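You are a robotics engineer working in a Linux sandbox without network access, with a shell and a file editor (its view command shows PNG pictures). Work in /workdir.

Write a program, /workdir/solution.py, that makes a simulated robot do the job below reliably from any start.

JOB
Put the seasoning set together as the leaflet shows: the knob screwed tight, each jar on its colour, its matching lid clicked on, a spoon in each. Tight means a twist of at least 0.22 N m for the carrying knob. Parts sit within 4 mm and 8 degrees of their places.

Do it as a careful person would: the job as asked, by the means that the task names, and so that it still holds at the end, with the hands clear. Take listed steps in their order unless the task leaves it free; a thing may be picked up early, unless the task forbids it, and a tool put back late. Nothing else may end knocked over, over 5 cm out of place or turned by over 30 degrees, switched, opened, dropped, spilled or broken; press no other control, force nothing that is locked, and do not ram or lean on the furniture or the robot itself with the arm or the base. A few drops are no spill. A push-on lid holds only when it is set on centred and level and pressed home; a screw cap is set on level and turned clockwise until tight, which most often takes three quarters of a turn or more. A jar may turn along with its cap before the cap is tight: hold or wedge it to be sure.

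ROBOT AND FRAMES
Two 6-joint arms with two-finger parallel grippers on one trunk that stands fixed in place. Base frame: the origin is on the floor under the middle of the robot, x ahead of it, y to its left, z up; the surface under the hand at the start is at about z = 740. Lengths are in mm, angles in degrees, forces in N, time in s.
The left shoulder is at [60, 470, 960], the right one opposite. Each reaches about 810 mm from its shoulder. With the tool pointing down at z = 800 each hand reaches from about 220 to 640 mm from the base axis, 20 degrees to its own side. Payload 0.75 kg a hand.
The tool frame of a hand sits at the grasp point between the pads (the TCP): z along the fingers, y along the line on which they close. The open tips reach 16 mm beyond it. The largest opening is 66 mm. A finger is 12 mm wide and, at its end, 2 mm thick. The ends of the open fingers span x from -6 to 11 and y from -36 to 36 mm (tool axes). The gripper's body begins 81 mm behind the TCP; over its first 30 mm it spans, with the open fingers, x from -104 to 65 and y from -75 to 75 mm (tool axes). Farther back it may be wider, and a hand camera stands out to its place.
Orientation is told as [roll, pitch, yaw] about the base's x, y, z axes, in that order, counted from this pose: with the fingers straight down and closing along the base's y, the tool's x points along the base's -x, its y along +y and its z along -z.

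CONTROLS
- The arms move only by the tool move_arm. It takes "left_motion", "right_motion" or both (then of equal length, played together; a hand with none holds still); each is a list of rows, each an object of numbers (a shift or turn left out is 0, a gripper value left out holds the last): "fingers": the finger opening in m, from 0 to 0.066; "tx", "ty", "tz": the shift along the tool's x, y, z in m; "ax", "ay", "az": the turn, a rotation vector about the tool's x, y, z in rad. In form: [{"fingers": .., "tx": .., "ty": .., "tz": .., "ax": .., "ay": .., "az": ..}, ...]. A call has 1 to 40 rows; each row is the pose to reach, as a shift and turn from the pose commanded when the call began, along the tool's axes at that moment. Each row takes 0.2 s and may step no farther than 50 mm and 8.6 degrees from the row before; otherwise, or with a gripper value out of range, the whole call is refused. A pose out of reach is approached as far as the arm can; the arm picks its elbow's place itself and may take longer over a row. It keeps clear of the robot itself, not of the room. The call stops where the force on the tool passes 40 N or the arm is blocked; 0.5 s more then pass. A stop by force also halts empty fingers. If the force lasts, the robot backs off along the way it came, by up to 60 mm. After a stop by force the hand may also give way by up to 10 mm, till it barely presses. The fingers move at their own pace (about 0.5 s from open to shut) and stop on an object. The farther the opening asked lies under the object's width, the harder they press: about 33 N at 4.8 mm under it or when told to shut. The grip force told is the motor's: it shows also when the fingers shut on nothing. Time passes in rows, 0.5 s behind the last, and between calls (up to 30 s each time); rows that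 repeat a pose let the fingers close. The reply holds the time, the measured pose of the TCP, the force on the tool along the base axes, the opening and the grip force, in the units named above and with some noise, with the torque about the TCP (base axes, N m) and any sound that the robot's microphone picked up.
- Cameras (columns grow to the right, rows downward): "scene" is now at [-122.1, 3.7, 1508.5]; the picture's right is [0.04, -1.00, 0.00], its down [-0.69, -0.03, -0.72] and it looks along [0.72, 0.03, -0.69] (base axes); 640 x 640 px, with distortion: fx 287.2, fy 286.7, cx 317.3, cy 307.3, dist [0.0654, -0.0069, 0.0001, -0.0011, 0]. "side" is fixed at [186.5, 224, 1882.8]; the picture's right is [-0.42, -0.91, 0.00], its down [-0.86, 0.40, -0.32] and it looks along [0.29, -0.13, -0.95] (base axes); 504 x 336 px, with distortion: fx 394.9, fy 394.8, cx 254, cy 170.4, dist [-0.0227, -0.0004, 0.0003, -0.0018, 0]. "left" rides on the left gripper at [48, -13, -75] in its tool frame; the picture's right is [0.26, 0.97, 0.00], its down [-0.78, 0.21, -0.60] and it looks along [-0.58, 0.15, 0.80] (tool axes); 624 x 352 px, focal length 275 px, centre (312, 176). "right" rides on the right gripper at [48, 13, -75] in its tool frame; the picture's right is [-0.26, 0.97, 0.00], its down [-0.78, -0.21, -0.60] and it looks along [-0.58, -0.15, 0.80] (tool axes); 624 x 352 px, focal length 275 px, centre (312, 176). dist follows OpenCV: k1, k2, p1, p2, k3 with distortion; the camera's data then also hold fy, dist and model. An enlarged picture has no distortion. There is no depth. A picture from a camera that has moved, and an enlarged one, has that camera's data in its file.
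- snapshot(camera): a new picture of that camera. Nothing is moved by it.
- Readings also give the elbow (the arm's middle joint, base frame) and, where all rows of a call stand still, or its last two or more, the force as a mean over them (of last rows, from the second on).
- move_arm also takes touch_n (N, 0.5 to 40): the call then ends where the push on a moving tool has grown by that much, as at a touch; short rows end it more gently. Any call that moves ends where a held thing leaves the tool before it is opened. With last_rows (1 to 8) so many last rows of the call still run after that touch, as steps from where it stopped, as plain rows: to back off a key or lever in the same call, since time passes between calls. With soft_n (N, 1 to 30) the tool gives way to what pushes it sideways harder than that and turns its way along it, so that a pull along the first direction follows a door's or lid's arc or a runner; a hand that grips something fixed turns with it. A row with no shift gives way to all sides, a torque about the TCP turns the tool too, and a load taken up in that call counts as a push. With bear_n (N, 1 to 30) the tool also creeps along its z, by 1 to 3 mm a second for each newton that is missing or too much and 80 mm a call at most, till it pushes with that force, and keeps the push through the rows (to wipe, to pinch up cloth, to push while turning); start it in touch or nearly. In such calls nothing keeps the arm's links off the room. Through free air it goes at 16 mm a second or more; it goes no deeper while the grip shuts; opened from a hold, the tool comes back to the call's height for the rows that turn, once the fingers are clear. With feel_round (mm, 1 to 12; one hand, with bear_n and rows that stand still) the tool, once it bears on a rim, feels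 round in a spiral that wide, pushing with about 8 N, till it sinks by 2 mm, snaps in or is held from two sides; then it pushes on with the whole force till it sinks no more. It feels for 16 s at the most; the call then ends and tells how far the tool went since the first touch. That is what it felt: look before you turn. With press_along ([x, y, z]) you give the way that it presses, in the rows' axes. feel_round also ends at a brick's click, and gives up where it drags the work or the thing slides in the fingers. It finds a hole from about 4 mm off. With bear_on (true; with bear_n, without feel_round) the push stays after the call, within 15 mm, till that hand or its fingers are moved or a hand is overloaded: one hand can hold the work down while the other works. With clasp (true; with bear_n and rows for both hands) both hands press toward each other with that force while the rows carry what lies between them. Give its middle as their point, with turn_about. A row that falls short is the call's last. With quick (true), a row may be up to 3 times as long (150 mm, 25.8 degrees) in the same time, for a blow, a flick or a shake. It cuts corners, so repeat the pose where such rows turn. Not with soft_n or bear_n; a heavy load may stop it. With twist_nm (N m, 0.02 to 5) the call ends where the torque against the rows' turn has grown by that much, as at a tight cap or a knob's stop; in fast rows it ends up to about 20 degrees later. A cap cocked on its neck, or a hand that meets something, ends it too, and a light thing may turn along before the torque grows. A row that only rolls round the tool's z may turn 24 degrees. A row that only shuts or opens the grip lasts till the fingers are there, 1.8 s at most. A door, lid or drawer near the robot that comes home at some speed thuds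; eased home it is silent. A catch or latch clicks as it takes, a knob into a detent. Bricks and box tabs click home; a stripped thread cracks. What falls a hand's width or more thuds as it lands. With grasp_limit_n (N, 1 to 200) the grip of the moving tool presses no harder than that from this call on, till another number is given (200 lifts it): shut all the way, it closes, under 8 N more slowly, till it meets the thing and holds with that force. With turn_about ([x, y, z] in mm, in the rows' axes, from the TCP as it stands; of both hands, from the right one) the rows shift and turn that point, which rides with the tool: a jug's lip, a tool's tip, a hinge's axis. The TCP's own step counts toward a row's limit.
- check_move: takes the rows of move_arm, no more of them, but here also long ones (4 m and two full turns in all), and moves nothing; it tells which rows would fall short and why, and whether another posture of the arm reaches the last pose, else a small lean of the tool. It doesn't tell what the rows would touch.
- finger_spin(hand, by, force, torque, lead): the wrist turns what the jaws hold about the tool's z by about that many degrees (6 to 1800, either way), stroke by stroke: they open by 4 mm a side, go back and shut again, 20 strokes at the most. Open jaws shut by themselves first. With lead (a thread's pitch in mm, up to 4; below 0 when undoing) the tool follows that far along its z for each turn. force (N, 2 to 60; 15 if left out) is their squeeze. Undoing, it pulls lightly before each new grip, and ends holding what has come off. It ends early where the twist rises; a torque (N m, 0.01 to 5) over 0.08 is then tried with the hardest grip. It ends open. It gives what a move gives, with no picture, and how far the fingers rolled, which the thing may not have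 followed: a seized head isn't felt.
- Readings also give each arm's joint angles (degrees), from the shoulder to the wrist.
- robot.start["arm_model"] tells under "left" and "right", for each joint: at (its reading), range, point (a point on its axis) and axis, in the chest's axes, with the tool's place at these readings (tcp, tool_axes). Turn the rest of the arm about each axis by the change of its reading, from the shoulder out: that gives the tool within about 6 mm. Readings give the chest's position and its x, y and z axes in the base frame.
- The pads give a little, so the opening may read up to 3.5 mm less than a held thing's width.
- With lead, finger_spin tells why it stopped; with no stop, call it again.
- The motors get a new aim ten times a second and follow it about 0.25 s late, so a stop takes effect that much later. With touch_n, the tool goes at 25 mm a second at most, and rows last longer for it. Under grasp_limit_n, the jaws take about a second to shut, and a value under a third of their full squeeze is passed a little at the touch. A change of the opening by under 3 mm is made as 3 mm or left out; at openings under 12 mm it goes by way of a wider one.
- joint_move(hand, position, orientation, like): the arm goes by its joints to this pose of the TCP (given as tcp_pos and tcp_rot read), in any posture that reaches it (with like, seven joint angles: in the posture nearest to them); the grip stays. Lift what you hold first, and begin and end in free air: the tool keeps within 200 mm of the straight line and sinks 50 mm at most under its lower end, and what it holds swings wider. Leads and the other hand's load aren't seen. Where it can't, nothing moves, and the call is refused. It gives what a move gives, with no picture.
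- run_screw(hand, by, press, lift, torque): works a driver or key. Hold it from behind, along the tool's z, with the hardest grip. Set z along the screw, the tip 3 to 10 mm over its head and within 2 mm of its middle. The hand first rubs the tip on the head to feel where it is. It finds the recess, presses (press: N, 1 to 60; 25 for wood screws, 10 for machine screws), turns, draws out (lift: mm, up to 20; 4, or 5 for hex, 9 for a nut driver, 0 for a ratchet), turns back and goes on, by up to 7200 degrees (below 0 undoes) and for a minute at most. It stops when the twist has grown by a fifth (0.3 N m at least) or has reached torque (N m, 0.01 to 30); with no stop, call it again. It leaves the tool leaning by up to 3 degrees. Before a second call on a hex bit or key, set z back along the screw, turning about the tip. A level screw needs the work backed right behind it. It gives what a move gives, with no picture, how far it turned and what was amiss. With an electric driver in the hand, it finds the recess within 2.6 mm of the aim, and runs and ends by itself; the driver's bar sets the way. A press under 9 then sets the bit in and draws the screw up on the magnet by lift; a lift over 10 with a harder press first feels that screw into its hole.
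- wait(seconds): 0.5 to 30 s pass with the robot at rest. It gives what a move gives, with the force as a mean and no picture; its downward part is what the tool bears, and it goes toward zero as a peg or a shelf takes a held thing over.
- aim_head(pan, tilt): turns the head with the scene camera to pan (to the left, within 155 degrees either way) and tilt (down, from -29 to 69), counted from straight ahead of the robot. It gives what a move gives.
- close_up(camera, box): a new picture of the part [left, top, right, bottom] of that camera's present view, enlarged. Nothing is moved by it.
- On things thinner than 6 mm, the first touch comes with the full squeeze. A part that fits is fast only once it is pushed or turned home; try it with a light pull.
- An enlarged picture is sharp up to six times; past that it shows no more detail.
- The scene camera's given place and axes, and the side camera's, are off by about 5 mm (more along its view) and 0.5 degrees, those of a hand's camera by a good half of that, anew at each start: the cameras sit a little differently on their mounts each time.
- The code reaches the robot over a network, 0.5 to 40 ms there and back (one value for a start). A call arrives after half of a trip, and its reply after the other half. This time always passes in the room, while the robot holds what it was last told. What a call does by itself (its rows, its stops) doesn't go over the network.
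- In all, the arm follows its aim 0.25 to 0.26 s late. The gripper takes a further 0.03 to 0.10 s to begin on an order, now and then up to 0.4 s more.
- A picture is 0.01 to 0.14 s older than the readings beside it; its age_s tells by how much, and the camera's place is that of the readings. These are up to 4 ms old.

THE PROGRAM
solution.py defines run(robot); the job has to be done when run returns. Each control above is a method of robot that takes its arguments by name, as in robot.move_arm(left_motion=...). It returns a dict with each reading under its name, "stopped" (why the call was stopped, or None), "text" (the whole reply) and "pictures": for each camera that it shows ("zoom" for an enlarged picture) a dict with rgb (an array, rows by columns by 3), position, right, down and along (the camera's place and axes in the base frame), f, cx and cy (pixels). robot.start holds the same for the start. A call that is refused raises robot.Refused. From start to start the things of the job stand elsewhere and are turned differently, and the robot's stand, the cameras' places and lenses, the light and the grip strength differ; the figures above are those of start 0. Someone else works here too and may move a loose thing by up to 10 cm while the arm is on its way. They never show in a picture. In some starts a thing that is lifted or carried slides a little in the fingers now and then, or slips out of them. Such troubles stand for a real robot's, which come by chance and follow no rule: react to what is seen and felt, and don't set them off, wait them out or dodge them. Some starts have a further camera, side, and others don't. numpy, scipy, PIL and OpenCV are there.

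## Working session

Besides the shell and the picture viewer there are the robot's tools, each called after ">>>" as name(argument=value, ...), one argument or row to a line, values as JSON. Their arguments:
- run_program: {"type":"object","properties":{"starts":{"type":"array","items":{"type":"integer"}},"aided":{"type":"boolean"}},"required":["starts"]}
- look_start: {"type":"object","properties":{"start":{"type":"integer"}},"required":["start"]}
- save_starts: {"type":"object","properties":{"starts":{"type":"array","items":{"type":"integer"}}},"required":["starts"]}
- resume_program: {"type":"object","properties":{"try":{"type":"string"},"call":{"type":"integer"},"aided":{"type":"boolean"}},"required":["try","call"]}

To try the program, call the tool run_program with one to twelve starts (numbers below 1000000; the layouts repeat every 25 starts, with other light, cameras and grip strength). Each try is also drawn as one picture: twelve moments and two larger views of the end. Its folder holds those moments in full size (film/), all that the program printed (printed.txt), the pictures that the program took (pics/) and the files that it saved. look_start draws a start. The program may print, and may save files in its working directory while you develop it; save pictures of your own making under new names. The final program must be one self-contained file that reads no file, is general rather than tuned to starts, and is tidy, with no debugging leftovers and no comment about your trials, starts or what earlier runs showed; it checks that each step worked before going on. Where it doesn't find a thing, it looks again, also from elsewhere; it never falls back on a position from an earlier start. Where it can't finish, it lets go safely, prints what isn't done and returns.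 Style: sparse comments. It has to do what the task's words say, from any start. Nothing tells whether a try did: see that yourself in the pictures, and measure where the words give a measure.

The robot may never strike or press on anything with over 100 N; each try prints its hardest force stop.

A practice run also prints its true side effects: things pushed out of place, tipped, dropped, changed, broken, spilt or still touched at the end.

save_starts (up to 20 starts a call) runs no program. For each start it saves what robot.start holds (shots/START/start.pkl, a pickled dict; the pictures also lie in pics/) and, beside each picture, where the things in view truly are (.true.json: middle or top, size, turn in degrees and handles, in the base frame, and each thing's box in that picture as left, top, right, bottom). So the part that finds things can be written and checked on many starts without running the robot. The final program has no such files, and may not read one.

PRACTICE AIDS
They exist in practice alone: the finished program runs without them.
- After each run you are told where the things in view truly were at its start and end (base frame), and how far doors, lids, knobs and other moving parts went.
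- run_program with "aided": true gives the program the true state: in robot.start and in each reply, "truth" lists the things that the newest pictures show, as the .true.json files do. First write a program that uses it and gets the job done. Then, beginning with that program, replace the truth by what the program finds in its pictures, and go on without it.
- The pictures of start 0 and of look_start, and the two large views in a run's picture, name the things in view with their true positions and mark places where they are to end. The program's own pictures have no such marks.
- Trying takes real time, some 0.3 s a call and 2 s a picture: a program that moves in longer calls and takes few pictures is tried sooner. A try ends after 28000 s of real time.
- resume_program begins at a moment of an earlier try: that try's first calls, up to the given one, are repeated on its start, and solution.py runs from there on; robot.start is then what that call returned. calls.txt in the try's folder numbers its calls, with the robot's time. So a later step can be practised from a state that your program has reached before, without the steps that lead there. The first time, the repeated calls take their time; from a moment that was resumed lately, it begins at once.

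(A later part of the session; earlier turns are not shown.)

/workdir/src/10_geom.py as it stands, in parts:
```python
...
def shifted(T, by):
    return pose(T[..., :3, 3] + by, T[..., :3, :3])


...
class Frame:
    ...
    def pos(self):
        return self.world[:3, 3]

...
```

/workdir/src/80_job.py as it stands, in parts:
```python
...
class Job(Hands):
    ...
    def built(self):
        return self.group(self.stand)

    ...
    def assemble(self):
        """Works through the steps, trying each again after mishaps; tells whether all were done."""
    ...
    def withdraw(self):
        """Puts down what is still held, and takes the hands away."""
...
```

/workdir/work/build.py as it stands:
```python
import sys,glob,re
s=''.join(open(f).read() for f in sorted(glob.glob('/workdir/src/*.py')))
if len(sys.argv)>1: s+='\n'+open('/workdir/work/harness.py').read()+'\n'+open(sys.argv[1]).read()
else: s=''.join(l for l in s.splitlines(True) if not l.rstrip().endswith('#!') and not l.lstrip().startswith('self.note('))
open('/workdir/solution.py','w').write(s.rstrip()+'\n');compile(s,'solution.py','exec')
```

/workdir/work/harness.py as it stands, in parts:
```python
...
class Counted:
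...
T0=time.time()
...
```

```bash
cd /workdir && grep -h "stand checked\|stand unclear" runs/076*/log.txt; cat > work/e30.py <<'E'
def experiment(robot):
    class Test(Job):
        fooled = False
        def thread(self, thing):
            if not self.fooled:
                self.fooled = True
                k = int(abs(self.parts['guard'].pos[1])) % 4
                by = [(-22, 48, 0), (-30, 88, 0), (60, 40, 0), (-70, 20, 0)][k]
                print('fooled by', by, 'was', self.stand.pos.round(0))
                self.stand.T = shifted(self.stand.T, np.array(by, float))
            super().thread(thing)
        def check_stand(self):
            before = self.stand.pos
            super().check_stand()
            print('checked', before.round(0), self.stand.pos.round(0))
        def steps(self):
            s = super().steps()
            return [] if self.parts['short spacer'] in self.built() else s
    job=Test(Counted(robot));done=job.assemble();job.withdraw();print('done' if done else [n for n,_ in job.steps()],f'real {time.time()-T0:.0f}')
E
python3 work/build.py work/e30.py
```

```text
[688] stand checked [-0.8 -0.9  0.5]
```

>>> run_program(
  starts=[179,22,175,192],
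  aided=true,
)

```text
start 179: the program ran to its end; ended at 116 s after 56 calls; force stops 0; side effects: none; picture: runs/077_start179/film.png
truly, at the start (base frame, mm): seasoning stand base middle [480.0, -90.0, 815.0], turned -90.0 degrees; short spacer middle [460.0, 190.0, 751.0], turned 69.0 degrees; jar guard middle [595.0, 115.0, 754.0], turned 165.0 degrees; long spacer middle [337.0, -138.0, 775.0], turned -130.0 degrees; red spoon jar middle [653.0, -273.0, 775.0], turned -83.0 degrees; stopper spoon middle [372.0, 110.0, 755.0], turned 37.0 degrees; yellow spoon jar middle [607.0, -446.0, 775.0], turned -14.0 degrees; stopper spoon middle [432.0, 37.0, 755.0], turned -151.0 degrees; green spoon jar middle [382.0, -500.0, 775.0], turned 92.0 degrees; stopper spoon middle [421.0, 121.0, 756.0], turned -168.0 degrees; blue spoon jar middle [543.0, -268.0, 775.0], turned -23.0 degrees; stopper spoon middle [395.0, 358.0, 755.0], turned -154.0 degrees; carrying knob middle [311.0, 0.0, 756.0], turned -66.0 degrees; red jar lid middle [363.0, -263.0, 747.0], turned 134.0 degrees; yellow jar lid middle [368.0, -375.0, 747.0], turned -135.0 degrees; green jar lid middle [634.0, -145.0, 747.0], turned -116.0 degrees
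truly, at the end (base frame, mm): seasoning stand base middle [480.0, -90.0, 815.0], turned -90.0 degrees; short spacer middle [460.0, 190.0, 751.0], turned 69.0 degrees; jar guard middle [595.0, 115.0, 754.0], turned 165.0 degrees; long spacer middle [337.0, -138.0, 775.0], turned -130.0 degrees; red spoon jar middle [653.0, -273.0, 775.0], turned -83.0 degrees; stopper spoon middle [372.0, 110.0, 755.0], turned 37.0 degrees; yellow spoon jar middle [607.0, -446.0, 775.0], turned -14.0 degrees; stopper spoon middle [432.0, 37.0, 755.0], turned -151.0 degrees; green spoon jar middle [382.0, -500.0, 775.0], turned 92.0 degrees; stopper spoon middle [421.0, 121.0, 756.0], turned -168.0 degrees; blue spoon jar middle [543.0, -268.0, 775.0], turned -23.0 degrees; stopper spoon middle [395.0, 358.0, 755.0], turned -154.0 degrees; carrying knob middle [311.0, 0.0, 756.0], turned -66.0 degrees; red jar lid middle [363.0, -263.0, 747.0], turned 134.0 degrees; yellow jar lid middle [368.0, -375.0, 747.0], turned -135.0 degrees; green jar lid middle [634.0, -145.0, 747.0], turned -116.0 degrees
checkpoint:2517 <<lambda>:2547 <assemble:2430
Trouble with finding the stand: Can't get local object 'experiment.<locals>.Test'.
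checkpoint:2517 <recover_:2554 <assemble:2427
Trouble with finding the parts: Can't get local object 'experiment.<locals>.Test'.
checkpoint:2517 <recover_:2554 <assemble:2427
Trouble with finding the parts: Can't get local object 'experiment.<locals>.Test'.
checkpoint:2517 <recover_:2554 <assemble:2427
Trouble with finding the parts: Can't get local object 'experiment.<locals>.Test'.
checkpoint:2517 <recover_:2554 <assemble:2427
Trouble with finding the parts: Can't get local object 'experiment.<locals>.Test'.
checkpoint:2517 <recover_:2554 <assemble:2427
Trouble with finding the parts: Can't get local object 'experiment.<locals>.Test'.
checkpoint:2517 <recover_:2554 <assemble:2427
Trouble with finding the parts: Can't get local object 'experiment.<locals>.Test'.
checkpoint:2517 <recover_:2554 <assemble:2427
Trouble with finding the parts: Can't get local object 'experiment.<locals>.Test'.
checkpoint:2517 <recover_:2554 <assemble:2427
Trouble with finding the parts: Can't get local object 'experiment.<locals>.Test'.
checkpoint:2517 <recover_:2554 <assemble:2427
Trouble with finding the parts: Can't get local object 'experiment.<locals>.Test'.
checkpoint:2517 <recover_:2554 <assemble:2427
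Trouble with finding the parts: Can't get local object 'experiment.<locals>.Test'.
['finding the parts', 'moving the stand', 'short spacer', 'guard', 'long spacer', 'knob', 'red jar', 'yellow jar', 'green jar', 'blue jar', 'red lid', 'yellow lid', 'green lid', 'blue lid', 'spoon in the red jar', 'spoon in the yellow jar', 'spoon in the green jar', 'spoon in the blue jar'] real 134

start 22: the program ran to its end; ended at 109 s after 54 calls; force stops 0; side effects: none; picture: runs/077_start22/film.png
truly, at the start (base frame, mm): seasoning stand base middle [566.0, -9.0, 815.0], turned -18.0 degrees; short spacer middle [421.0, 124.0, 751.0], turned -61.0 degrees; jar guard middle [547.0, 217.0, 754.0], turned -89.0 degrees; long spacer middle [421.0, 76.0, 775.0], turned 31.0 degrees; red spoon jar middle [471.0, -281.0, 775.0], turned 121.0 degrees; stopper spoon middle [321.0, 429.0, 756.0], turned -101.0 degrees; yellow spoon jar middle [578.0, -172.0, 775.0], turned 53.0 degrees; stopper spoon middle [284.0, 335.0, 755.0], turned 13.0 degrees; green spoon jar middle [686.0, -307.0, 775.0], turned -63.0 degrees; stopper spoon middle [676.0, 316.0, 756.0], turned -59.0 degrees; blue spoon jar middle [660.0, -164.0, 775.0], turned 172.0 degrees; stopper spoon middle [648.0, 372.0, 755.0], turned -144.0 degrees; carrying knob middle [367.0, -16.0, 756.0], turned 156.0 degrees; red jar lid middle [364.0, -151.0, 747.0], turned 86.0 degrees; yellow jar lid middle [391.0, -359.0, 747.0], turned 99.0 degrees; green jar lid middle [477.0, -372.0, 747.0], turned -12.0 degrees
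truly, at the end (base frame, mm): seasoning stand base middle [566.0, -9.0, 815.0], turned -18.0 degrees; short spacer middle [421.0, 124.0, 751.0], turned -61.0 degrees; jar guard middle [547.0, 217.0, 754.0], turned -89.0 degrees; long spacer middle [421.0, 76.0, 775.0], turned 31.0 degrees; red spoon jar middle [471.0, -281.0, 775.0], turned 121.0 degrees; stopper spoon middle [321.0, 429.0, 756.0], turned -101.0 degrees; yellow spoon jar middle [578.0, -172.0, 775.0], turned 53.0 degrees; stopper spoon middle [284.0, 335.0, 755.0], turned 13.0 degrees; green spoon jar middle [686.0, -307.0, 775.0], turned -63.0 degrees; stopper spoon middle [676.0, 316.0, 756.0], turned -59.0 degrees; blue spoon jar middle [660.0, -164.0, 775.0], turned 172.0 degrees; stopper spoon middle [648.0, 372.0, 755.0], turned -144.0 degrees; carrying knob middle [367.0, -16.0, 756.0], turned 156.0 degrees; red jar lid middle [364.0, -151.0, 747.0], turned 86.0 degrees; yellow jar lid middle [391.0, -359.0, 747.0], turned 99.0 degrees; green jar lid middle [477.0, -372.0, 747.0], turned -12.0 degrees
checkpoint:2517 <<lambda>:2547 <assemble:2430
Trouble with finding the stand: Can't get local object 'experiment.<locals>.Test'.
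checkpoint:2517 <recover_:2554 <assemble:2427
Trouble with finding the parts: Can't get local object 'experiment.<locals>.Test'.
checkpoint:2517 <recover_:2554 <assemble:2427
Trouble with finding the parts: Can't get local object 'experiment.<locals>.Test'.
checkpoint:2517 <recover_:2554 <assemble:2427
Trouble with finding the parts: Can't get local object 'experiment.<locals>.Test'.
checkpoint:2517 <recover_:2554 <assemble:2427
Trouble with finding the parts: Can't get local object 'experiment.<locals>.Test'.
checkpoint:2517 <recover_:2554 <assemble:2427
Trouble with finding the parts: Can't get local object 'experiment.<locals>.Test'.
checkpoint:2517 <recover_:2554 <assemble:2427
Trouble with finding the parts: Can't get local object 'experiment.<locals>.Test'.
checkpoint:2517 <recover_:2554 <assemble:2427
Trouble with finding the parts: Can't get local object 'experiment.<locals>.Test'.
checkpoint:2517 <recover_:2554 <assemble:2427
Trouble with finding the parts: Can't get local object 'experiment.<locals>.Test'.
checkpoint:2517 <recover_:2554 <assemble:2427
Trouble with finding the parts: Can't get local object 'experiment.<locals>.Test'.
checkpoint:2517 <recover_:2554 <assemble:2427
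Trouble with finding the parts: Can't get local object 'experiment.<locals>.Test'.
['finding the parts', 'moving the stand', 'short spacer', 'guard', 'long spacer', 'knob', 'red jar', 'yellow jar', 'green jar', 'blue jar', 'red lid', 'yellow lid', 'green lid', 'blue lid', 'spoon in the red jar', 'spoon in the yellow jar', 'spoon in the green jar', 'spoon in the blue jar'] real 135

start 175: the program ran to its end; ended at 116 s after 58 calls; force stops 0; side effects: none; picture: runs/077_start175/film.png
truly, at the start (base frame, mm): seasoning stand base middle [511.0, -15.0, 815.0], turned -89.0 degrees; short spacer middle [308.0, -146.0, 751.0], turned -127.0 degrees; jar guard middle [517.0, 187.0, 754.0], turned -4.0 degrees; long spacer middle [343.0, -76.0, 775.0], turned 94.0 degrees; red spoon jar middle [432.0, -365.0, 775.0], turned 132.0 degrees; stopper spoon middle [563.0, 540.0, 755.0], turned -12.0 degrees; yellow spoon jar middle [343.0, 2.0, 775.0], turned 177.0 degrees; stopper spoon middle [420.0, 459.0, 756.0], turned 104.0 degrees; green spoon jar middle [683.0, -83.0, 775.0], turned -24.0 degrees; stopper spoon middle [633.0, 348.0, 756.0], turned -24.0 degrees; blue spoon jar middle [622.0, -203.0, 775.0], turned -167.0 degrees; stopper spoon middle [675.0, 294.0, 755.0], turned -111.0 degrees; carrying knob middle [375.0, 78.0, 756.0], turned -19.0 degrees; red jar lid middle [525.0, -178.0, 747.0], turned 104.0 degrees; yellow jar lid middle [331.0, -388.0, 747.0], turned -106.0 degrees; green jar lid middle [637.0, -342.0, 747.0], turned 119.0 degrees
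truly, at the end (base frame, mm): seasoning stand base middle [511.0, -15.0, 815.0], turned -89.0 degrees; short spacer middle [308.0, -146.0, 751.0], turned -127.0 degrees; jar guard middle [517.0, 187.0, 754.0], turned -4.0 degrees; long spacer middle [343.0, -76.0, 775.0], turned 94.0 degrees; red spoon jar middle [432.0, -365.0, 775.0], turned 132.0 degrees; stopper spoon middle [563.0, 540.0, 755.0], turned -12.0 degrees; yellow spoon jar middle [343.0, 2.0, 775.0], turned 177.0 degrees; stopper spoon middle [420.0, 459.0, 756.0], turned 104.0 degrees; green spoon jar middle [683.0, -83.0, 775.0], turned -24.0 degrees; stopper spoon middle [633.0, 348.0, 756.0], turned -24.0 degrees; blue spoon jar middle [622.0, -203.0, 775.0], turned -167.0 degrees; stopper spoon middle [675.0, 294.0, 755.0], turned -111.0 degrees; carrying knob middle [375.0, 78.0, 756.0], turned -19.0 degrees; red jar lid middle [525.0, -178.0, 747.0], turned 104.0 degrees; yellow jar lid middle [331.0, -388.0, 747.0], turned -106.0 degrees; green jar lid middle [637.0, -342.0, 747.0], turned 119.0 degrees
checkpoint:2517 <<lambda>:2547 <assemble:2430
Trouble with finding the stand: Can't get local object 'experiment.<locals>.Test'.
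checkpoint:2517 <recover_:2554 <assemble:2427
Trouble with finding the parts: Can't get local object 'experiment.<locals>.Test'.
checkpoint:2517 <recover_:2554 <assemble:2427
Trouble with finding the parts: Can't get local object 'experiment.<locals>.Test'.
checkpoint:2517 <recover_:2554 <assemble:2427
Trouble with finding the parts: Can't get local object 'experiment.<locals>.Test'.
checkpoint:2517 <recover_:2554 <assemble:2427
Trouble with finding the parts: Can't get local object 'experiment.<locals>.Test'.
checkpoint:2517 <recover_:2554 <assemble:2427
Trouble with finding the parts: Can't get local object 'experiment.<locals>.Test'.
checkpoint:2517 <recover_:2554 <assemble:2427
Trouble with finding the parts: Can't get local object 'experiment.<locals>.Test'.
checkpoint:2517 <recover_:2554 <assemble:2427
Trouble with finding the parts: Can't get local object 'experiment.<locals>.Test'.
checkpoint:2517 <recover_:2554 <assemble:2427
Trouble with finding the parts: Can't get local object 'experiment.<locals>.Test'.
checkpoint:2517 <recover_:2554 <assemble:2427
Trouble with finding the parts: Can't get local object 'experiment.<locals>.Test'.
checkpoint:2517 <recover_:2554 <assemble:2427
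Trouble with finding the parts: Can't get local object 'experiment.<locals>.Test'.
['finding the parts', 'moving the stand', 'short spacer', 'guard', 'long spacer', 'knob', 'red jar', 'yellow jar', 'green jar', 'blue jar', 'red lid', 'yellow lid', 'green lid', 'blue lid', 'spoon in the red jar', 'spoon in the yellow jar', 'spoon in the green jar', 'spoon in the blue jar'] real 171

start 192: the program ran to its end; ended at 104 s after 54 calls; force stops 0; side effects: none; picture: runs/077_start192/film.png
truly, at the start (base frame, mm): seasoning stand base middle [582.0, -77.0, 815.0], turned 173.0 degrees; short spacer middle [365.0, -122.0, 751.0], turned 37.0 degrees; jar guard middle [548.0, 115.0, 754.0], turned -92.0 degrees; long spacer middle [688.0, 313.0, 775.0], turned 23.0 degrees; red spoon jar middle [677.0, -387.0, 775.0], turned 86.0 degrees; stopper spoon middle [322.0, 232.0, 755.0], turned -119.0 degrees; yellow spoon jar middle [624.0, -233.0, 775.0], turned 34.0 degrees; stopper spoon middle [417.0, 170.0, 755.0], turned -11.0 degrees; green spoon jar middle [442.0, -185.0, 775.0], turned -166.0 degrees; stopper spoon middle [504.0, 370.0, 756.0], turned -141.0 degrees; blue spoon jar middle [389.0, -393.0, 775.0], turned -66.0 degrees; stopper spoon middle [325.0, 303.0, 755.0], turned -38.0 degrees; carrying knob middle [568.0, -347.0, 756.0], turned 152.0 degrees; red jar lid middle [426.0, -311.0, 747.0], turned 14.0 degrees; yellow jar lid middle [375.0, -500.0, 747.0], turned -125.0 degrees; green jar lid middle [404.0, -56.0, 747.0], turned 14.0 degrees
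truly, at the end (base frame, mm): seasoning stand base middle [582.0, -77.0, 815.0], turned 173.0 degrees; short spacer middle [365.0, -122.0, 751.0], turned 37.0 degrees; jar guard middle [548.0, 115.0, 754.0], turned -92.0 degrees; long spacer middle [688.0, 313.0, 775.0], turned 23.0 degrees; red spoon jar middle [677.0, -387.0, 775.0], turned 86.0 degrees; stopper spoon middle [322.0, 232.0, 755.0], turned -119.0 degrees; yellow spoon jar middle [624.0, -233.0, 775.0], turned 34.0 degrees; stopper spoon middle [417.0, 170.0, 755.0], turned -11.0 degrees; green spoon jar middle [442.0, -185.0, 775.0], turned -166.0 degrees; stopper spoon middle [504.0, 370.0, 756.0], turned -141.0 degrees; blue spoon jar middle [389.0, -393.0, 775.0], turned -66.0 degrees; stopper spoon middle [325.0, 303.0, 755.0], turned -38.0 degrees; carrying knob middle [568.0, -347.0, 756.0], turned 152.0 degrees; red jar lid middle [426.0, -311.0, 747.0], turned 14.0 degrees; yellow jar lid middle [375.0, -500.0, 747.0], turned -125.0 degrees; green jar lid middle [404.0, -56.0, 747.0], turned 14.0 degrees
checkpoint:2517 <<lambda>:2547 <assemble:2430
Trouble with finding the stand: Can't get local object 'experiment.<locals>.Test'.
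checkpoint:2517 <recover_:2554 <assemble:2427
Trouble with finding the parts: Can't get local object 'experiment.<locals>.Test'.
checkpoint:2517 <recover_:2554 <assemble:2427
Trouble with finding the parts: Can't get local object 'experiment.<locals>.Test'.
checkpoint:2517 <recover_:2554 <assemble:2427
Trouble with finding the parts: Can't get local object 'experiment.<locals>.Test'.
checkpoint:2517 <recover_:2554 <assemble:2427
Trouble with finding the parts: Can't get local object 'experiment.<locals>.Test'.
checkpoint:2517 <recover_:2554 <assemble:2427
Trouble with finding the parts: Can't get local object 'experiment.<locals>.Test'.
checkpoint:2517 <recover_:2554 <assemble:2427
Trouble with finding the parts: Can't get local object 'experiment.<locals>.Test'.
checkpoint:2517 <recover_:2554 <assemble:2427
Trouble with finding the parts: Can't get local object 'experiment.<locals>.Test'.
checkpoint:2517 <recover_:2554 <assemble:2427
Trouble with finding the parts: Can't get local object 'experiment.<locals>.Test'.
checkpoint:2517 <recover_:2554 <assemble:2427
Trouble with finding the parts: Can't get local object 'experiment.<locals>.Test'.
checkpoint:2517 <recover_:2554 <assemble:2427
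Trouble with finding the parts: Can't get local object 'experiment.<locals>.Test'.
['finding the parts', 'moving the stand', 'short spacer', 'guard', 'long spacer', 'knob', 'red jar', 'yellow jar', 'green jar', 'blue jar', 'red lid', 'yellow lid', 'green lid', 'blue lid', 'spoon in the red jar', 'spoon in the yellow jar', 'spoon in the green jar', 'spoon in the blue jar'] real 124
```

```bash
cd /workdir && cat > work/e30.py <<'E'
def experiment(robot):
    thread, check, steps, state = Job.thread, Job.check_stand, Job.steps, {}
    def thread_(self, thing):
        if not state:
            state[0] = True
            k = int(abs(self.parts['guard'].pos[1]) / 25) % 4
            by = [(-22, 48, 0), (-30, 88, 0), (60, 40, 0), (-70, 20, 0)][k]
            print('fooled by', by, 'was', self.stand.pos.round(0))
            self.stand.T = shifted(self.stand.T, np.array(by, float))
        thread(self, thing)
    def check_(self):
        before = self.stand.pos
        check(self)
        print('checked', before.round(0), self.stand.pos.round(0))
    Job.thread, Job.check_stand = thread_, check_
    Job.steps = lambda self: [] if self.parts['short spacer'] in self.built() else steps(self)
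    job=Job(Counted(robot));done=job.assemble();job.withdraw();print('done' if done else [n for n,_ in job.steps()],f'real {time.time()-T0:.0f}')
E
python3 work/build.py work/e30.py
```

```text
(no output)
```

>>> run_program(
  starts=[179,22,175],
  aided=true,
)

```text
start 179: the program ran to its end; ended at 280 s after 174 calls; force stops 0; side effects: none; picture: runs/078_start179/film.png
truly, at the start (base frame, mm): seasoning stand base middle [480.0, -90.0, 815.0], turned -90.0 degrees; short spacer middle [460.0, 190.0, 751.0], turned 69.0 degrees; jar guard middle [595.0, 115.0, 754.0], turned 165.0 degrees; long spacer middle [337.0, -138.0, 775.0], turned -130.0 degrees; red spoon jar middle [653.0, -273.0, 775.0], turned -83.0 degrees; stopper spoon middle [372.0, 110.0, 755.0], turned 37.0 degrees; yellow spoon jar middle [607.0, -446.0, 775.0], turned -14.0 degrees; stopper spoon middle [432.0, 37.0, 755.0], turned -151.0 degrees; green spoon jar middle [382.0, -500.0, 775.0], turned 92.0 degrees; stopper spoon middle [421.0, 121.0, 756.0], turned -168.0 degrees; blue spoon jar middle [543.0, -268.0, 775.0], turned -23.0 degrees; stopper spoon middle [395.0, 358.0, 755.0], turned -154.0 degrees; carrying knob middle [311.0, 0.0, 756.0], turned -66.0 degrees; red jar lid middle [363.0, -263.0, 747.0], turned 134.0 degrees; yellow jar lid middle [368.0, -375.0, 747.0], turned -135.0 degrees; green jar lid middle [634.0, -145.0, 747.0], turned -116.0 degrees
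truly, at the end (base frame, mm): seasoning stand base middle [387.0, -115.0, 815.0], turned -43.0 degrees; short spacer middle [388.0, -116.0, 769.0], turned 128.0 degrees; jar guard middle [595.0, 115.0, 754.0], turned 165.0 degrees; long spacer middle [463.0, -277.0, 775.0], turned -160.0 degrees; red spoon jar middle [653.0, -273.0, 775.0], turned -83.0 degrees; stopper spoon middle [372.0, 110.0, 755.0], turned 37.0 degrees; yellow spoon jar middle [607.0, -446.0, 775.0], turned -14.0 degrees; stopper spoon middle [432.0, 37.0, 755.0], turned -151.0 degrees; green spoon jar middle [382.0, -500.0, 775.0], turned 92.0 degrees; stopper spoon middle [421.0, 121.0, 756.0], turned -168.0 degrees; blue spoon jar middle [543.0, -268.0, 775.0], turned -23.0 degrees; stopper spoon middle [395.0, 358.0, 755.0], turned -154.0 degrees; carrying knob middle [311.0, 0.0, 756.0], turned -66.0 degrees; red jar lid middle [310.0, -292.0, 747.0], turned 133.0 degrees; yellow jar lid middle [368.0, -375.0, 747.0], turned -135.0 degrees; green jar lid middle [634.0, -145.0, 747.0], turned -116.0 degrees
fooled by (-22, 48, 0) was [ 389. -112.  741.]
Trouble with short spacer: the stand has been moved.
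  [136] done real 255

start 22: the program ran to its end; ended at 340 s after 192 calls; force stops 0; side effects: none; picture: runs/078_start22/film.png
truly, at the start (base frame, mm): seasoning stand base middle [566.0, -9.0, 815.0], turned -18.0 degrees; short spacer middle [421.0, 124.0, 751.0], turned -61.0 degrees; jar guard middle [547.0, 217.0, 754.0], turned -89.0 degrees; long spacer middle [421.0, 76.0, 775.0], turned 31.0 degrees; red spoon jar middle [471.0, -281.0, 775.0], turned 121.0 degrees; stopper spoon middle [321.0, 429.0, 756.0], turned -101.0 degrees; yellow spoon jar middle [578.0, -172.0, 775.0], turned 53.0 degrees; stopper spoon middle [284.0, 335.0, 755.0], turned 13.0 degrees; green spoon jar middle [686.0, -307.0, 775.0], turned -63.0 degrees; stopper spoon middle [676.0, 316.0, 756.0], turned -59.0 degrees; blue spoon jar middle [660.0, -164.0, 775.0], turned 172.0 degrees; stopper spoon middle [648.0, 372.0, 755.0], turned -144.0 degrees; carrying knob middle [367.0, -16.0, 756.0], turned 156.0 degrees; red jar lid middle [364.0, -151.0, 747.0], turned 86.0 degrees; yellow jar lid middle [391.0, -359.0, 747.0], turned 99.0 degrees; green jar lid middle [477.0, -372.0, 747.0], turned -12.0 degrees
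truly, at the end (base frame, mm): seasoning stand base middle [397.0, -93.0, 815.0], turned -94.0 degrees; short spacer middle [397.0, -93.0, 769.0], turned -122.0 degrees; jar guard middle [547.0, 217.0, 754.0], turned -89.0 degrees; long spacer middle [421.0, 76.0, 775.0], turned 30.0 degrees; red spoon jar middle [471.0, -281.0, 775.0], turned 121.0 degrees; stopper spoon middle [321.0, 429.0, 756.0], turned -101.0 degrees; yellow spoon jar middle [578.0, -172.0, 775.0], turned 53.0 degrees; stopper spoon middle [284.0, 335.0, 755.0], turned 13.0 degrees; green spoon jar middle [686.0, -307.0, 775.0], turned -63.0 degrees; stopper spoon middle [676.0, 316.0, 756.0], turned -59.0 degrees; blue spoon jar middle [660.0, -164.0, 775.0], turned 172.0 degrees; stopper spoon middle [648.0, 372.0, 755.0], turned -144.0 degrees; carrying knob middle [379.0, -269.0, 756.0], turned 157.0 degrees; red jar lid middle [572.0, -404.0, 747.0], turned 35.0 degrees; yellow jar lid middle [391.0, -359.0, 747.0], turned 99.0 degrees; green jar lid middle [477.0, -372.0, 747.0], turned -12.0 degrees
Trouble with moving the stand: the red lid cannot be put down as it is held.
  [78] checked [568. -11. 740.] [568. -11. 739.]
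fooled by (-22, 48, 0) was [397. -97. 741.]
Trouble with short spacer: the short spacer is not where it was.
  [149] done real 312

start 175: the program ran to its end; ended at 384 s after 229 calls; force stops 0; side effects: none; picture: runs/078_start175/film.png
truly, at the start (base frame, mm): seasoning stand base middle [511.0, -15.0, 815.0], turned -89.0 degrees; short spacer middle [308.0, -146.0, 751.0], turned -127.0 degrees; jar guard middle [517.0, 187.0, 754.0], turned -4.0 degrees; long spacer middle [343.0, -76.0, 775.0], turned 94.0 degrees; red spoon jar middle [432.0, -365.0, 775.0], turned 132.0 degrees; stopper spoon middle [563.0, 540.0, 755.0], turned -12.0 degrees; yellow spoon jar middle [343.0, 2.0, 775.0], turned 177.0 degrees; stopper spoon middle [420.0, 459.0, 756.0], turned 104.0 degrees; green spoon jar middle [683.0, -83.0, 775.0], turned -24.0 degrees; stopper spoon middle [633.0, 348.0, 756.0], turned -24.0 degrees; blue spoon jar middle [622.0, -203.0, 775.0], turned -167.0 degrees; stopper spoon middle [675.0, 294.0, 755.0], turned -111.0 degrees; carrying knob middle [375.0, 78.0, 756.0], turned -19.0 degrees; red jar lid middle [525.0, -178.0, 747.0], turned 104.0 degrees; yellow jar lid middle [331.0, -388.0, 747.0], turned -106.0 degrees; green jar lid middle [637.0, -342.0, 747.0], turned 119.0 degrees
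truly, at the end (base frame, mm): seasoning stand base middle [399.0, -100.0, 815.0], turned -88.0 degrees; short spacer middle [399.0, -101.0, 769.0], turned -141.0 degrees; jar guard middle [517.0, 187.0, 754.0], turned -4.0 degrees; long spacer middle [337.0, -313.0, 775.0], turned 64.0 degrees; red spoon jar middle [432.0, -365.0, 775.0], turned 132.0 degrees; stopper spoon middle [563.0, 540.0, 755.0], turned -12.0 degrees; yellow spoon jar middle [529.0, -378.0, 775.0], turned 132.0 degrees; stopper spoon middle [420.0, 459.0, 756.0], turned 104.0 degrees; green spoon jar middle [683.0, -83.0, 775.0], turned -24.0 degrees; stopper spoon middle [633.0, 348.0, 756.0], turned -24.0 degrees; blue spoon jar middle [622.0, -203.0, 775.0], turned -167.0 degrees; stopper spoon middle [675.0, 294.0, 755.0], turned -111.0 degrees; carrying knob middle [375.0, 78.0, 756.0], turned -19.0 degrees; red jar lid middle [514.0, -281.0, 747.0], turned 119.0 degrees; yellow jar lid middle [331.0, -388.0, 747.0], turned -106.0 degrees; green jar lid middle [637.0, -342.0, 747.0], turned 119.0 degrees
fooled by (-70, 20, 0) was [399. -99. 742.]
Trouble with short spacer: the short spacer or the stand does not look as it should.
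  [175] checked [336. -86. 738.] [400. -99. 741.]
done real 363
```

```bash
cd /workdir && python3 work/build.py && python3 work/lint.py; awk 'length>120' solution.py; diff /tmp/clean_1720.py solution.py; cp solution.py work/final_1930.py
```

```text
undefined sink {'play'}
1254c1254
<     def overview(self):
---
>     def overview(self, unobstructed=True):
1256c1256,1257
<         self.park(*self.arms)
---
>         if unobstructed:
>             self.park(*self.arms)
2346a2348,2353
>     def check_stand(self):
>         """Sees past the arms whether the stand has been pushed."""
>         stand, last = self.stand, self.stand.T
>         if stand in self.things and not self.holder(stand) and self.track(self.overview(False), stand) < 0.55:
>             stand.T = last
> 
2361a2369
>                 self.check_stand()
```

>>> run_program(
  starts=[204,209,216,219,221,224],
)

```text
start 204: the program ran to its end; ended at 1236 s after 772 calls; force stops 0; side effects: none; picture: runs/079_start204/film.png
truly, at the start (base frame, mm): seasoning stand base middle [480.0, -90.0, 815.0], turned -90.0 degrees; short spacer middle [460.0, 190.0, 751.0], turned 69.0 degrees; jar guard middle [595.0, 115.0, 754.0], turned 165.0 degrees; long spacer middle [337.0, -138.0, 775.0], turned -130.0 degrees; red spoon jar middle [653.0, -273.0, 775.0], turned -83.0 degrees; stopper spoon middle [372.0, 110.0, 755.0], turned 37.0 degrees; yellow spoon jar middle [607.0, -446.0, 775.0], turned -14.0 degrees; stopper spoon middle [432.0, 37.0, 755.0], turned -151.0 degrees; green spoon jar middle [382.0, -500.0, 775.0], turned 92.0 degrees; stopper spoon middle [421.0, 121.0, 756.0], turned -168.0 degrees; blue spoon jar middle [543.0, -268.0, 775.0], turned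 -23.0 degrees; stopper spoon middle [395.0, 358.0, 755.0], turned -154.0 degrees; carrying knob middle [311.0, 0.0, 756.0], turned -66.0 degrees; red jar lid middle [363.0, -263.0, 747.0], turned 134.0 degrees; yellow jar lid middle [368.0, -375.0, 747.0], turned -135.0 degrees; green jar lid middle [634.0, -145.0, 747.0], turned -116.0 degrees
truly, at the end (base frame, mm): seasoning stand base middle [382.0, -127.0, 815.0], turned -51.0 degrees; jar guard middle [382.0, -127.0, 794.0], turned 128.0 degrees; long spacer middle [381.0, -127.0, 843.0], turned -145.0 degrees; red spoon jar middle [321.0, -120.0, 788.0], turned -52.0 degrees; stopper spoon middle [374.0, -187.0, 813.0], turned 68.0 degrees; yellow spoon jar middle [375.0, -187.0, 788.0], turned 40.0 degrees; stopper spoon middle [389.0, -65.0, 813.0], turned -56.0 degrees; green spoon jar middle [442.0, -134.0, 788.0], turned -118.0 degrees; stopper spoon middle [441.0, -134.0, 813.0], turned -81.0 degrees; blue spoon jar middle [389.0, -65.0, 788.0], turned -110.0 degrees; stopper spoon middle [320.0, -120.0, 813.0], turned -97.0 degrees; carrying knob middle [382.0, -127.0, 894.0], turned -172.0 degrees; red jar lid middle [321.0, -120.0, 821.0], turned -109.0 degrees; yellow jar lid middle [375.0, -187.0, 821.0], turned 173.0 degrees; green jar lid middle [442.0, -134.0, 821.0], turned -33.0 degrees; blue jar lid middle [389.0, -65.0, 821.0], turned 7.0 degrees
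Trouble with red lid: the red lid is not where it was.
The set is assembled.

start 209: the program ran to its end; ended at 1403 s after 869 calls; force stops 0; side effects: none; picture: runs/079_start209/film.png
truly, at the start (base frame, mm): seasoning stand base middle [629.0, -100.0, 815.0], turned 100.0 degrees; short spacer middle [714.0, 219.0, 751.0], turned 146.0 degrees; jar guard middle [490.0, 129.0, 754.0], turned -179.0 degrees; long spacer middle [492.0, -26.0, 775.0], turned 62.0 degrees; red spoon jar middle [589.0, -426.0, 775.0], turned -19.0 degrees; stopper spoon middle [352.0, 357.0, 755.0], turned -155.0 degrees; yellow spoon jar middle [403.0, -72.0, 775.0], turned 20.0 degrees; stopper spoon middle [532.0, 382.0, 755.0], turned -102.0 degrees; green spoon jar middle [568.0, -312.0, 775.0], turned 104.0 degrees; stopper spoon middle [297.0, 151.0, 755.0], turned 21.0 degrees; blue spoon jar middle [418.0, -186.0, 775.0], turned -91.0 degrees; stopper spoon middle [730.0, 367.0, 755.0], turned 141.0 degrees; carrying knob middle [352.0, 269.0, 756.0], turned -29.0 degrees; red jar lid middle [398.0, -455.0, 747.0], turned -102.0 degrees; yellow jar lid middle [498.0, -474.0, 747.0], turned 53.0 degrees; green jar lid middle [335.0, -194.0, 747.0], turned -85.0 degrees
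truly, at the end (base frame, mm): seasoning stand base middle [395.0, -106.0, 815.0], turned -164.0 degrees; short spacer middle [395.0, -106.0, 769.0], turned 119.0 degrees; jar guard middle [395.0, -106.0, 794.0], turned 105.0 degrees; long spacer middle [395.0, -106.0, 843.0], turned 79.0 degrees; red spoon jar middle [425.0, -54.0, 788.0], turned 80.0 degrees; stopper spoon middle [425.0, -54.0, 813.0], turned -50.0 degrees; yellow spoon jar middle [341.0, -76.0, 788.0], turned -39.0 degrees; stopper spoon middle [365.0, -159.0, 813.0], turned -49.0 degrees; green spoon jar middle [366.0, -159.0, 788.0], turned 126.0 degrees; stopper spoon middle [341.0, -77.0, 813.0], turned 41.0 degrees; blue spoon jar middle [448.0, -137.0, 788.0], turned 0.0 degrees; stopper spoon middle [447.0, -136.0, 813.0], turned 36.0 degrees; carrying knob middle [395.0, -106.0, 894.0], turned -2.0 degrees; red jar lid middle [425.0, -54.0, 821.0], turned 162.0 degrees; yellow jar lid middle [341.0, -76.0, 821.0], turned 160.0 degrees; green jar lid middle [366.0, -159.0, 821.0], turned -69.0 degrees
Trouble with red jar: the right arm did not get through: stopped in row 7 (right hand): the held thing left the tool; the commanded pose is now the measured one.
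The set is assembled.

start 216: the program ran to its end; ended at 1417 s after 879 calls; force stops 0; side effects: none; picture: runs/079_start216/film.png
truly, at the start (base frame, mm): seasoning stand base middle [520.0, -2.0, 815.0], turned -1.0 degrees; short spacer middle [525.0, 443.0, 751.0], turned -138.0 degrees; jar guard middle [564.0, 190.0, 754.0], turned -5.0 degrees; long spacer middle [403.0, 267.0, 775.0], turned 172.0 degrees; red spoon jar middle [666.0, -28.0, 775.0], turned 65.0 degrees; stopper spoon middle [611.0, 437.0, 755.0], turned -61.0 degrees; yellow spoon jar middle [536.0, -295.0, 775.0], turned -81.0 degrees; stopper spoon middle [273.0, 175.0, 741.0], turned 88.0 degrees; green spoon jar middle [599.0, -206.0, 775.0], turned 121.0 degrees; stopper spoon middle [490.0, 313.0, 756.0], turned 81.0 degrees; blue spoon jar middle [688.0, -160.0, 775.0], turned 168.0 degrees; stopper spoon middle [371.0, 429.0, 755.0], turned 89.0 degrees; carrying knob middle [429.0, 204.0, 756.0], turned 132.0 degrees; red jar lid middle [548.0, -411.0, 747.0], turned 37.0 degrees; yellow jar lid middle [473.0, -178.0, 747.0], turned 33.0 degrees; green jar lid middle [370.0, 27.0, 747.0], turned 22.0 degrees
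truly, at the end (base frame, mm): seasoning stand base middle [390.0, -121.0, 815.0], turned -9.0 degrees; short spacer middle [390.0, -121.0, 769.0], turned -163.0 degrees; jar guard middle [389.0, -121.0, 794.0], turned -11.0 degrees; long spacer middle [389.0, -121.0, 843.0], turned 115.0 degrees; red spoon jar middle [341.0, -155.0, 788.0], turned -177.0 degrees; stopper spoon middle [355.0, -70.0, 813.0], turned 9.0 degrees; yellow spoon jar middle [424.0, -170.0, 788.0], turned -8.0 degrees; stopper spoon middle [440.0, -85.0, 813.0], turned 138.0 degrees; green spoon jar middle [440.0, -86.0, 788.0], turned -84.0 degrees; stopper spoon middle [424.0, -170.0, 813.0], turned 27.0 degrees; blue spoon jar middle [355.0, -71.0, 788.0], turned -150.0 degrees; stopper spoon middle [340.0, -156.0, 813.0], turned 54.0 degrees; carrying knob middle [390.0, -121.0, 894.0], turned 15.0 degrees; red jar lid middle [341.0, -155.0, 821.0], turned 72.0 degrees; yellow jar lid middle [424.0, -170.0, 821.0], turned 0.0 degrees; green jar lid middle [440.0, -86.0, 821.0], turned 172.0 degrees
Trouble with spoon in the yellow jar: the spoon cannot be put down as it is held.
The set is assembled.

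start 219: the program ran to its end; ended at 1287 s after 803 calls; force stops 0; side effects: none; picture: runs/079_start219/film.png
truly, at the start (base frame, mm): seasoning stand base middle [527.0, 13.0, 815.0], turned 83.0 degrees; short spacer middle [325.0, -3.0, 751.0], turned 50.0 degrees; jar guard middle [524.0, 215.0, 754.0], turned -96.0 degrees; long spacer middle [288.0, 102.0, 775.0], turned -166.0 degrees; red spoon jar middle [473.0, -134.0, 775.0], turned 92.0 degrees; stopper spoon middle [602.0, 389.0, 756.0], turned -41.0 degrees; yellow spoon jar middle [368.0, -421.0, 775.0], turned 88.0 degrees; stopper spoon middle [494.0, 463.0, 756.0], turned -77.0 degrees; green spoon jar middle [301.0, -204.0, 775.0], turned 162.0 degrees; stopper spoon middle [367.0, 124.0, 756.0], turned -24.0 degrees; blue spoon jar middle [620.0, -354.0, 775.0], turned -123.0 degrees; stopper spoon middle [351.0, 442.0, 755.0], turned -96.0 degrees; carrying knob middle [398.0, -195.0, 756.0], turned 33.0 degrees; red jar lid middle [670.0, -239.0, 747.0], turned -80.0 degrees; yellow jar lid middle [292.0, -368.0, 747.0], turned 3.0 degrees; green jar lid middle [305.0, -89.0, 747.0], turned -111.0 degrees
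truly, at the end (base frame, mm): seasoning stand base middle [388.0, -103.0, 815.0], turned 142.0 degrees; short spacer middle [388.0, -104.0, 769.0], turned 139.0 degrees; jar guard middle [388.0, -103.0, 794.0], turned 142.0 degrees; long spacer middle [388.0, -103.0, 843.0], turned 176.0 degrees; red spoon jar middle [448.0, -97.0, 788.0], turned -56.0 degrees; stopper spoon middle [395.0, -162.0, 813.0], turned -8.0 degrees; yellow spoon jar middle [381.0, -44.0, 788.0], turned 34.0 degrees; stopper spoon middle [326.0, -111.0, 813.0], turned -49.0 degrees; green spoon jar middle [327.0, -111.0, 788.0], turned 161.0 degrees; stopper spoon middle [380.0, -44.0, 813.0], turned 33.0 degrees; blue spoon jar middle [395.0, -163.0, 788.0], turned -79.0 degrees; stopper spoon middle [449.0, -96.0, 813.0], turned 173.0 degrees; carrying knob middle [388.0, -103.0, 894.0], turned 50.0 degrees; red jar lid middle [448.0, -97.0, 821.0], turned 24.0 degrees; yellow jar lid middle [381.0, -44.0, 821.0], turned -74.0 degrees; green jar lid middle [327.0, -111.0, 821.0], turned -114.0 degrees
Trouble with red jar: the right arm did not get through: stopped in row 17 (right hand): the held thing left the tool; the commanded pose is now the measured one.
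The set is assembled.

start 221: the program ran to its end; ended at 1472 s after 915 calls; force stops 0; side effects: none; picture: runs/079_start221/film.png
truly, at the start (base frame, mm): seasoning stand base middle [573.0, 8.0, 815.0], turned -97.0 degrees; short spacer middle [427.0, 4.0, 751.0], turned -89.0 degrees; jar guard middle [551.0, 215.0, 754.0], turned -85.0 degrees; long spacer middle [369.0, 6.0, 775.0], turned -56.0 degrees; red spoon jar middle [375.0, -69.0, 775.0], turned 80.0 degrees; stopper spoon middle [581.0, 459.0, 755.0], turned -146.0 degrees; yellow spoon jar middle [440.0, -384.0, 775.0], turned -105.0 degrees; stopper spoon middle [426.0, 268.0, 755.0], turned 128.0 degrees; green spoon jar middle [641.0, -164.0, 775.0], turned 75.0 degrees; stopper spoon middle [414.0, 464.0, 756.0], turned 84.0 degrees; blue spoon jar middle [484.0, -190.0, 775.0], turned -173.0 degrees; stopper spoon middle [535.0, 468.0, 755.0], turned 31.0 degrees; carrying knob middle [426.0, 81.0, 756.0], turned 46.0 degrees; red jar lid middle [628.0, -283.0, 747.0], turned 158.0 degrees; yellow jar lid middle [395.0, -156.0, 747.0], turned -179.0 degrees; green jar lid middle [354.0, -248.0, 747.0], turned -87.0 degrees
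truly, at the end (base frame, mm): seasoning stand base middle [410.0, -118.0, 815.0], turned -24.0 degrees; short spacer middle [410.0, -118.0, 769.0], turned -111.0 degrees; jar guard middle [410.0, -118.0, 794.0], turned -23.0 degrees; long spacer middle [410.0, -118.0, 843.0], turned -94.0 degrees; red spoon jar middle [354.0, -141.0, 788.0], turned 64.0 degrees; stopper spoon middle [386.0, -63.0, 813.0], turned -5.0 degrees; yellow spoon jar middle [433.0, -174.0, 788.0], turned -22.0 degrees; stopper spoon middle [432.0, -174.0, 813.0], turned -106.0 degrees; green spoon jar middle [468.0, -96.0, 788.0], turned -174.0 degrees; stopper spoon middle [354.0, -140.0, 813.0], turned -18.0 degrees; blue spoon jar middle [387.0, -63.0, 788.0], turned -50.0 degrees; stopper spoon middle [469.0, -96.0, 813.0], turned 86.0 degrees; carrying knob middle [410.0, -118.0, 894.0], turned 52.0 degrees; red jar lid middle [354.0, -141.0, 821.0], turned -179.0 degrees; yellow jar lid middle [433.0, -174.0, 821.0], turned 100.0 degrees; green jar lid middle [468.0, -96.0, 821.0], turned 48.0 degrees
Trouble with moving the stand: the yellow lid cannot be put down as it is held.
Trouble with yellow jar: the right arm did not get through: stopped in row 7 (right hand): the held thing left the tool; the commanded pose is now the measured one.
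Trouble with blue jar: the right arm did not get through: stopped in row 10 (right hand): the held thing left the tool; the commanded pose is now the measured one.
Trouble with blue jar: the stand has been moved.
The set is assembled.

start 224: the program ran to its end; ended at 1342 s after 830 calls; force stops 0; side effects: none; picture: runs/079_start224/film.png
truly, at the start (base frame, mm): seasoning stand base middle [582.0, -43.0, 815.0], turned 6.0 degrees; short spacer middle [313.0, 86.0, 751.0], turned 124.0 degrees; jar guard middle [605.0, 171.0, 754.0], turned 8.0 degrees; long spacer middle [356.0, -96.0, 775.0], turned 129.0 degrees; red spoon jar middle [421.0, -1.0, 775.0], turned -69.0 degrees; stopper spoon middle [420.0, 403.0, 755.0], turned 60.0 degrees; yellow spoon jar middle [415.0, -329.0, 775.0], turned -102.0 degrees; stopper spoon middle [393.0, 277.0, 755.0], turned -88.0 degrees; green spoon jar middle [525.0, -247.0, 775.0], turned -95.0 degrees; stopper spoon middle [292.0, 196.0, 755.0], turned -22.0 degrees; blue spoon jar middle [498.0, -391.0, 775.0], turned -157.0 degrees; stopper spoon middle [625.0, 322.0, 786.0], turned 106.0 degrees; carrying knob middle [306.0, 139.0, 756.0], turned 90.0 degrees; red jar lid middle [595.0, -328.0, 747.0], turned -23.0 degrees; yellow jar lid middle [418.0, -223.0, 747.0], turned -72.0 degrees; green jar lid middle [427.0, -105.0, 747.0], turned -30.0 degrees
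truly, at the end (base frame, mm): seasoning stand base middle [397.0, -100.0, 815.0], turned 87.0 degrees; jar guard middle [397.0, -100.0, 794.0], turned -93.0 degrees; long spacer middle [398.0, -101.0, 843.0], turned 121.0 degrees; red spoon jar middle [438.0, -145.0, 788.0], turned -19.0 degrees; stopper spoon middle [438.0, -145.0, 813.0], turned -79.0 degrees; yellow spoon jar middle [443.0, -58.0, 788.0], turned 69.0 degrees; stopper spoon middle [357.0, -54.0, 813.0], turned 5.0 degrees; green spoon jar middle [357.0, -54.0, 788.0], turned -135.0 degrees; stopper spoon middle [443.0, -58.0, 813.0], turned 125.0 degrees; blue spoon jar middle [352.0, -140.0, 788.0], turned -115.0 degrees; stopper spoon middle [353.0, -139.0, 813.0], turned 8.0 degrees; carrying knob middle [397.0, -100.0, 894.0], turned 109.0 degrees; red jar lid middle [438.0, -145.0, 821.0], turned 102.0 degrees; yellow jar lid middle [443.0, -58.0, 821.0], turned 91.0 degrees; green jar lid middle [357.0, -54.0, 821.0], turned 5.0 degrees; blue jar lid middle [352.0, -140.0, 821.0], turned 30.0 degrees
Trouble with spoon in the blue jar: the spoon cannot be put down as it is held.
The set is assembled.
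```

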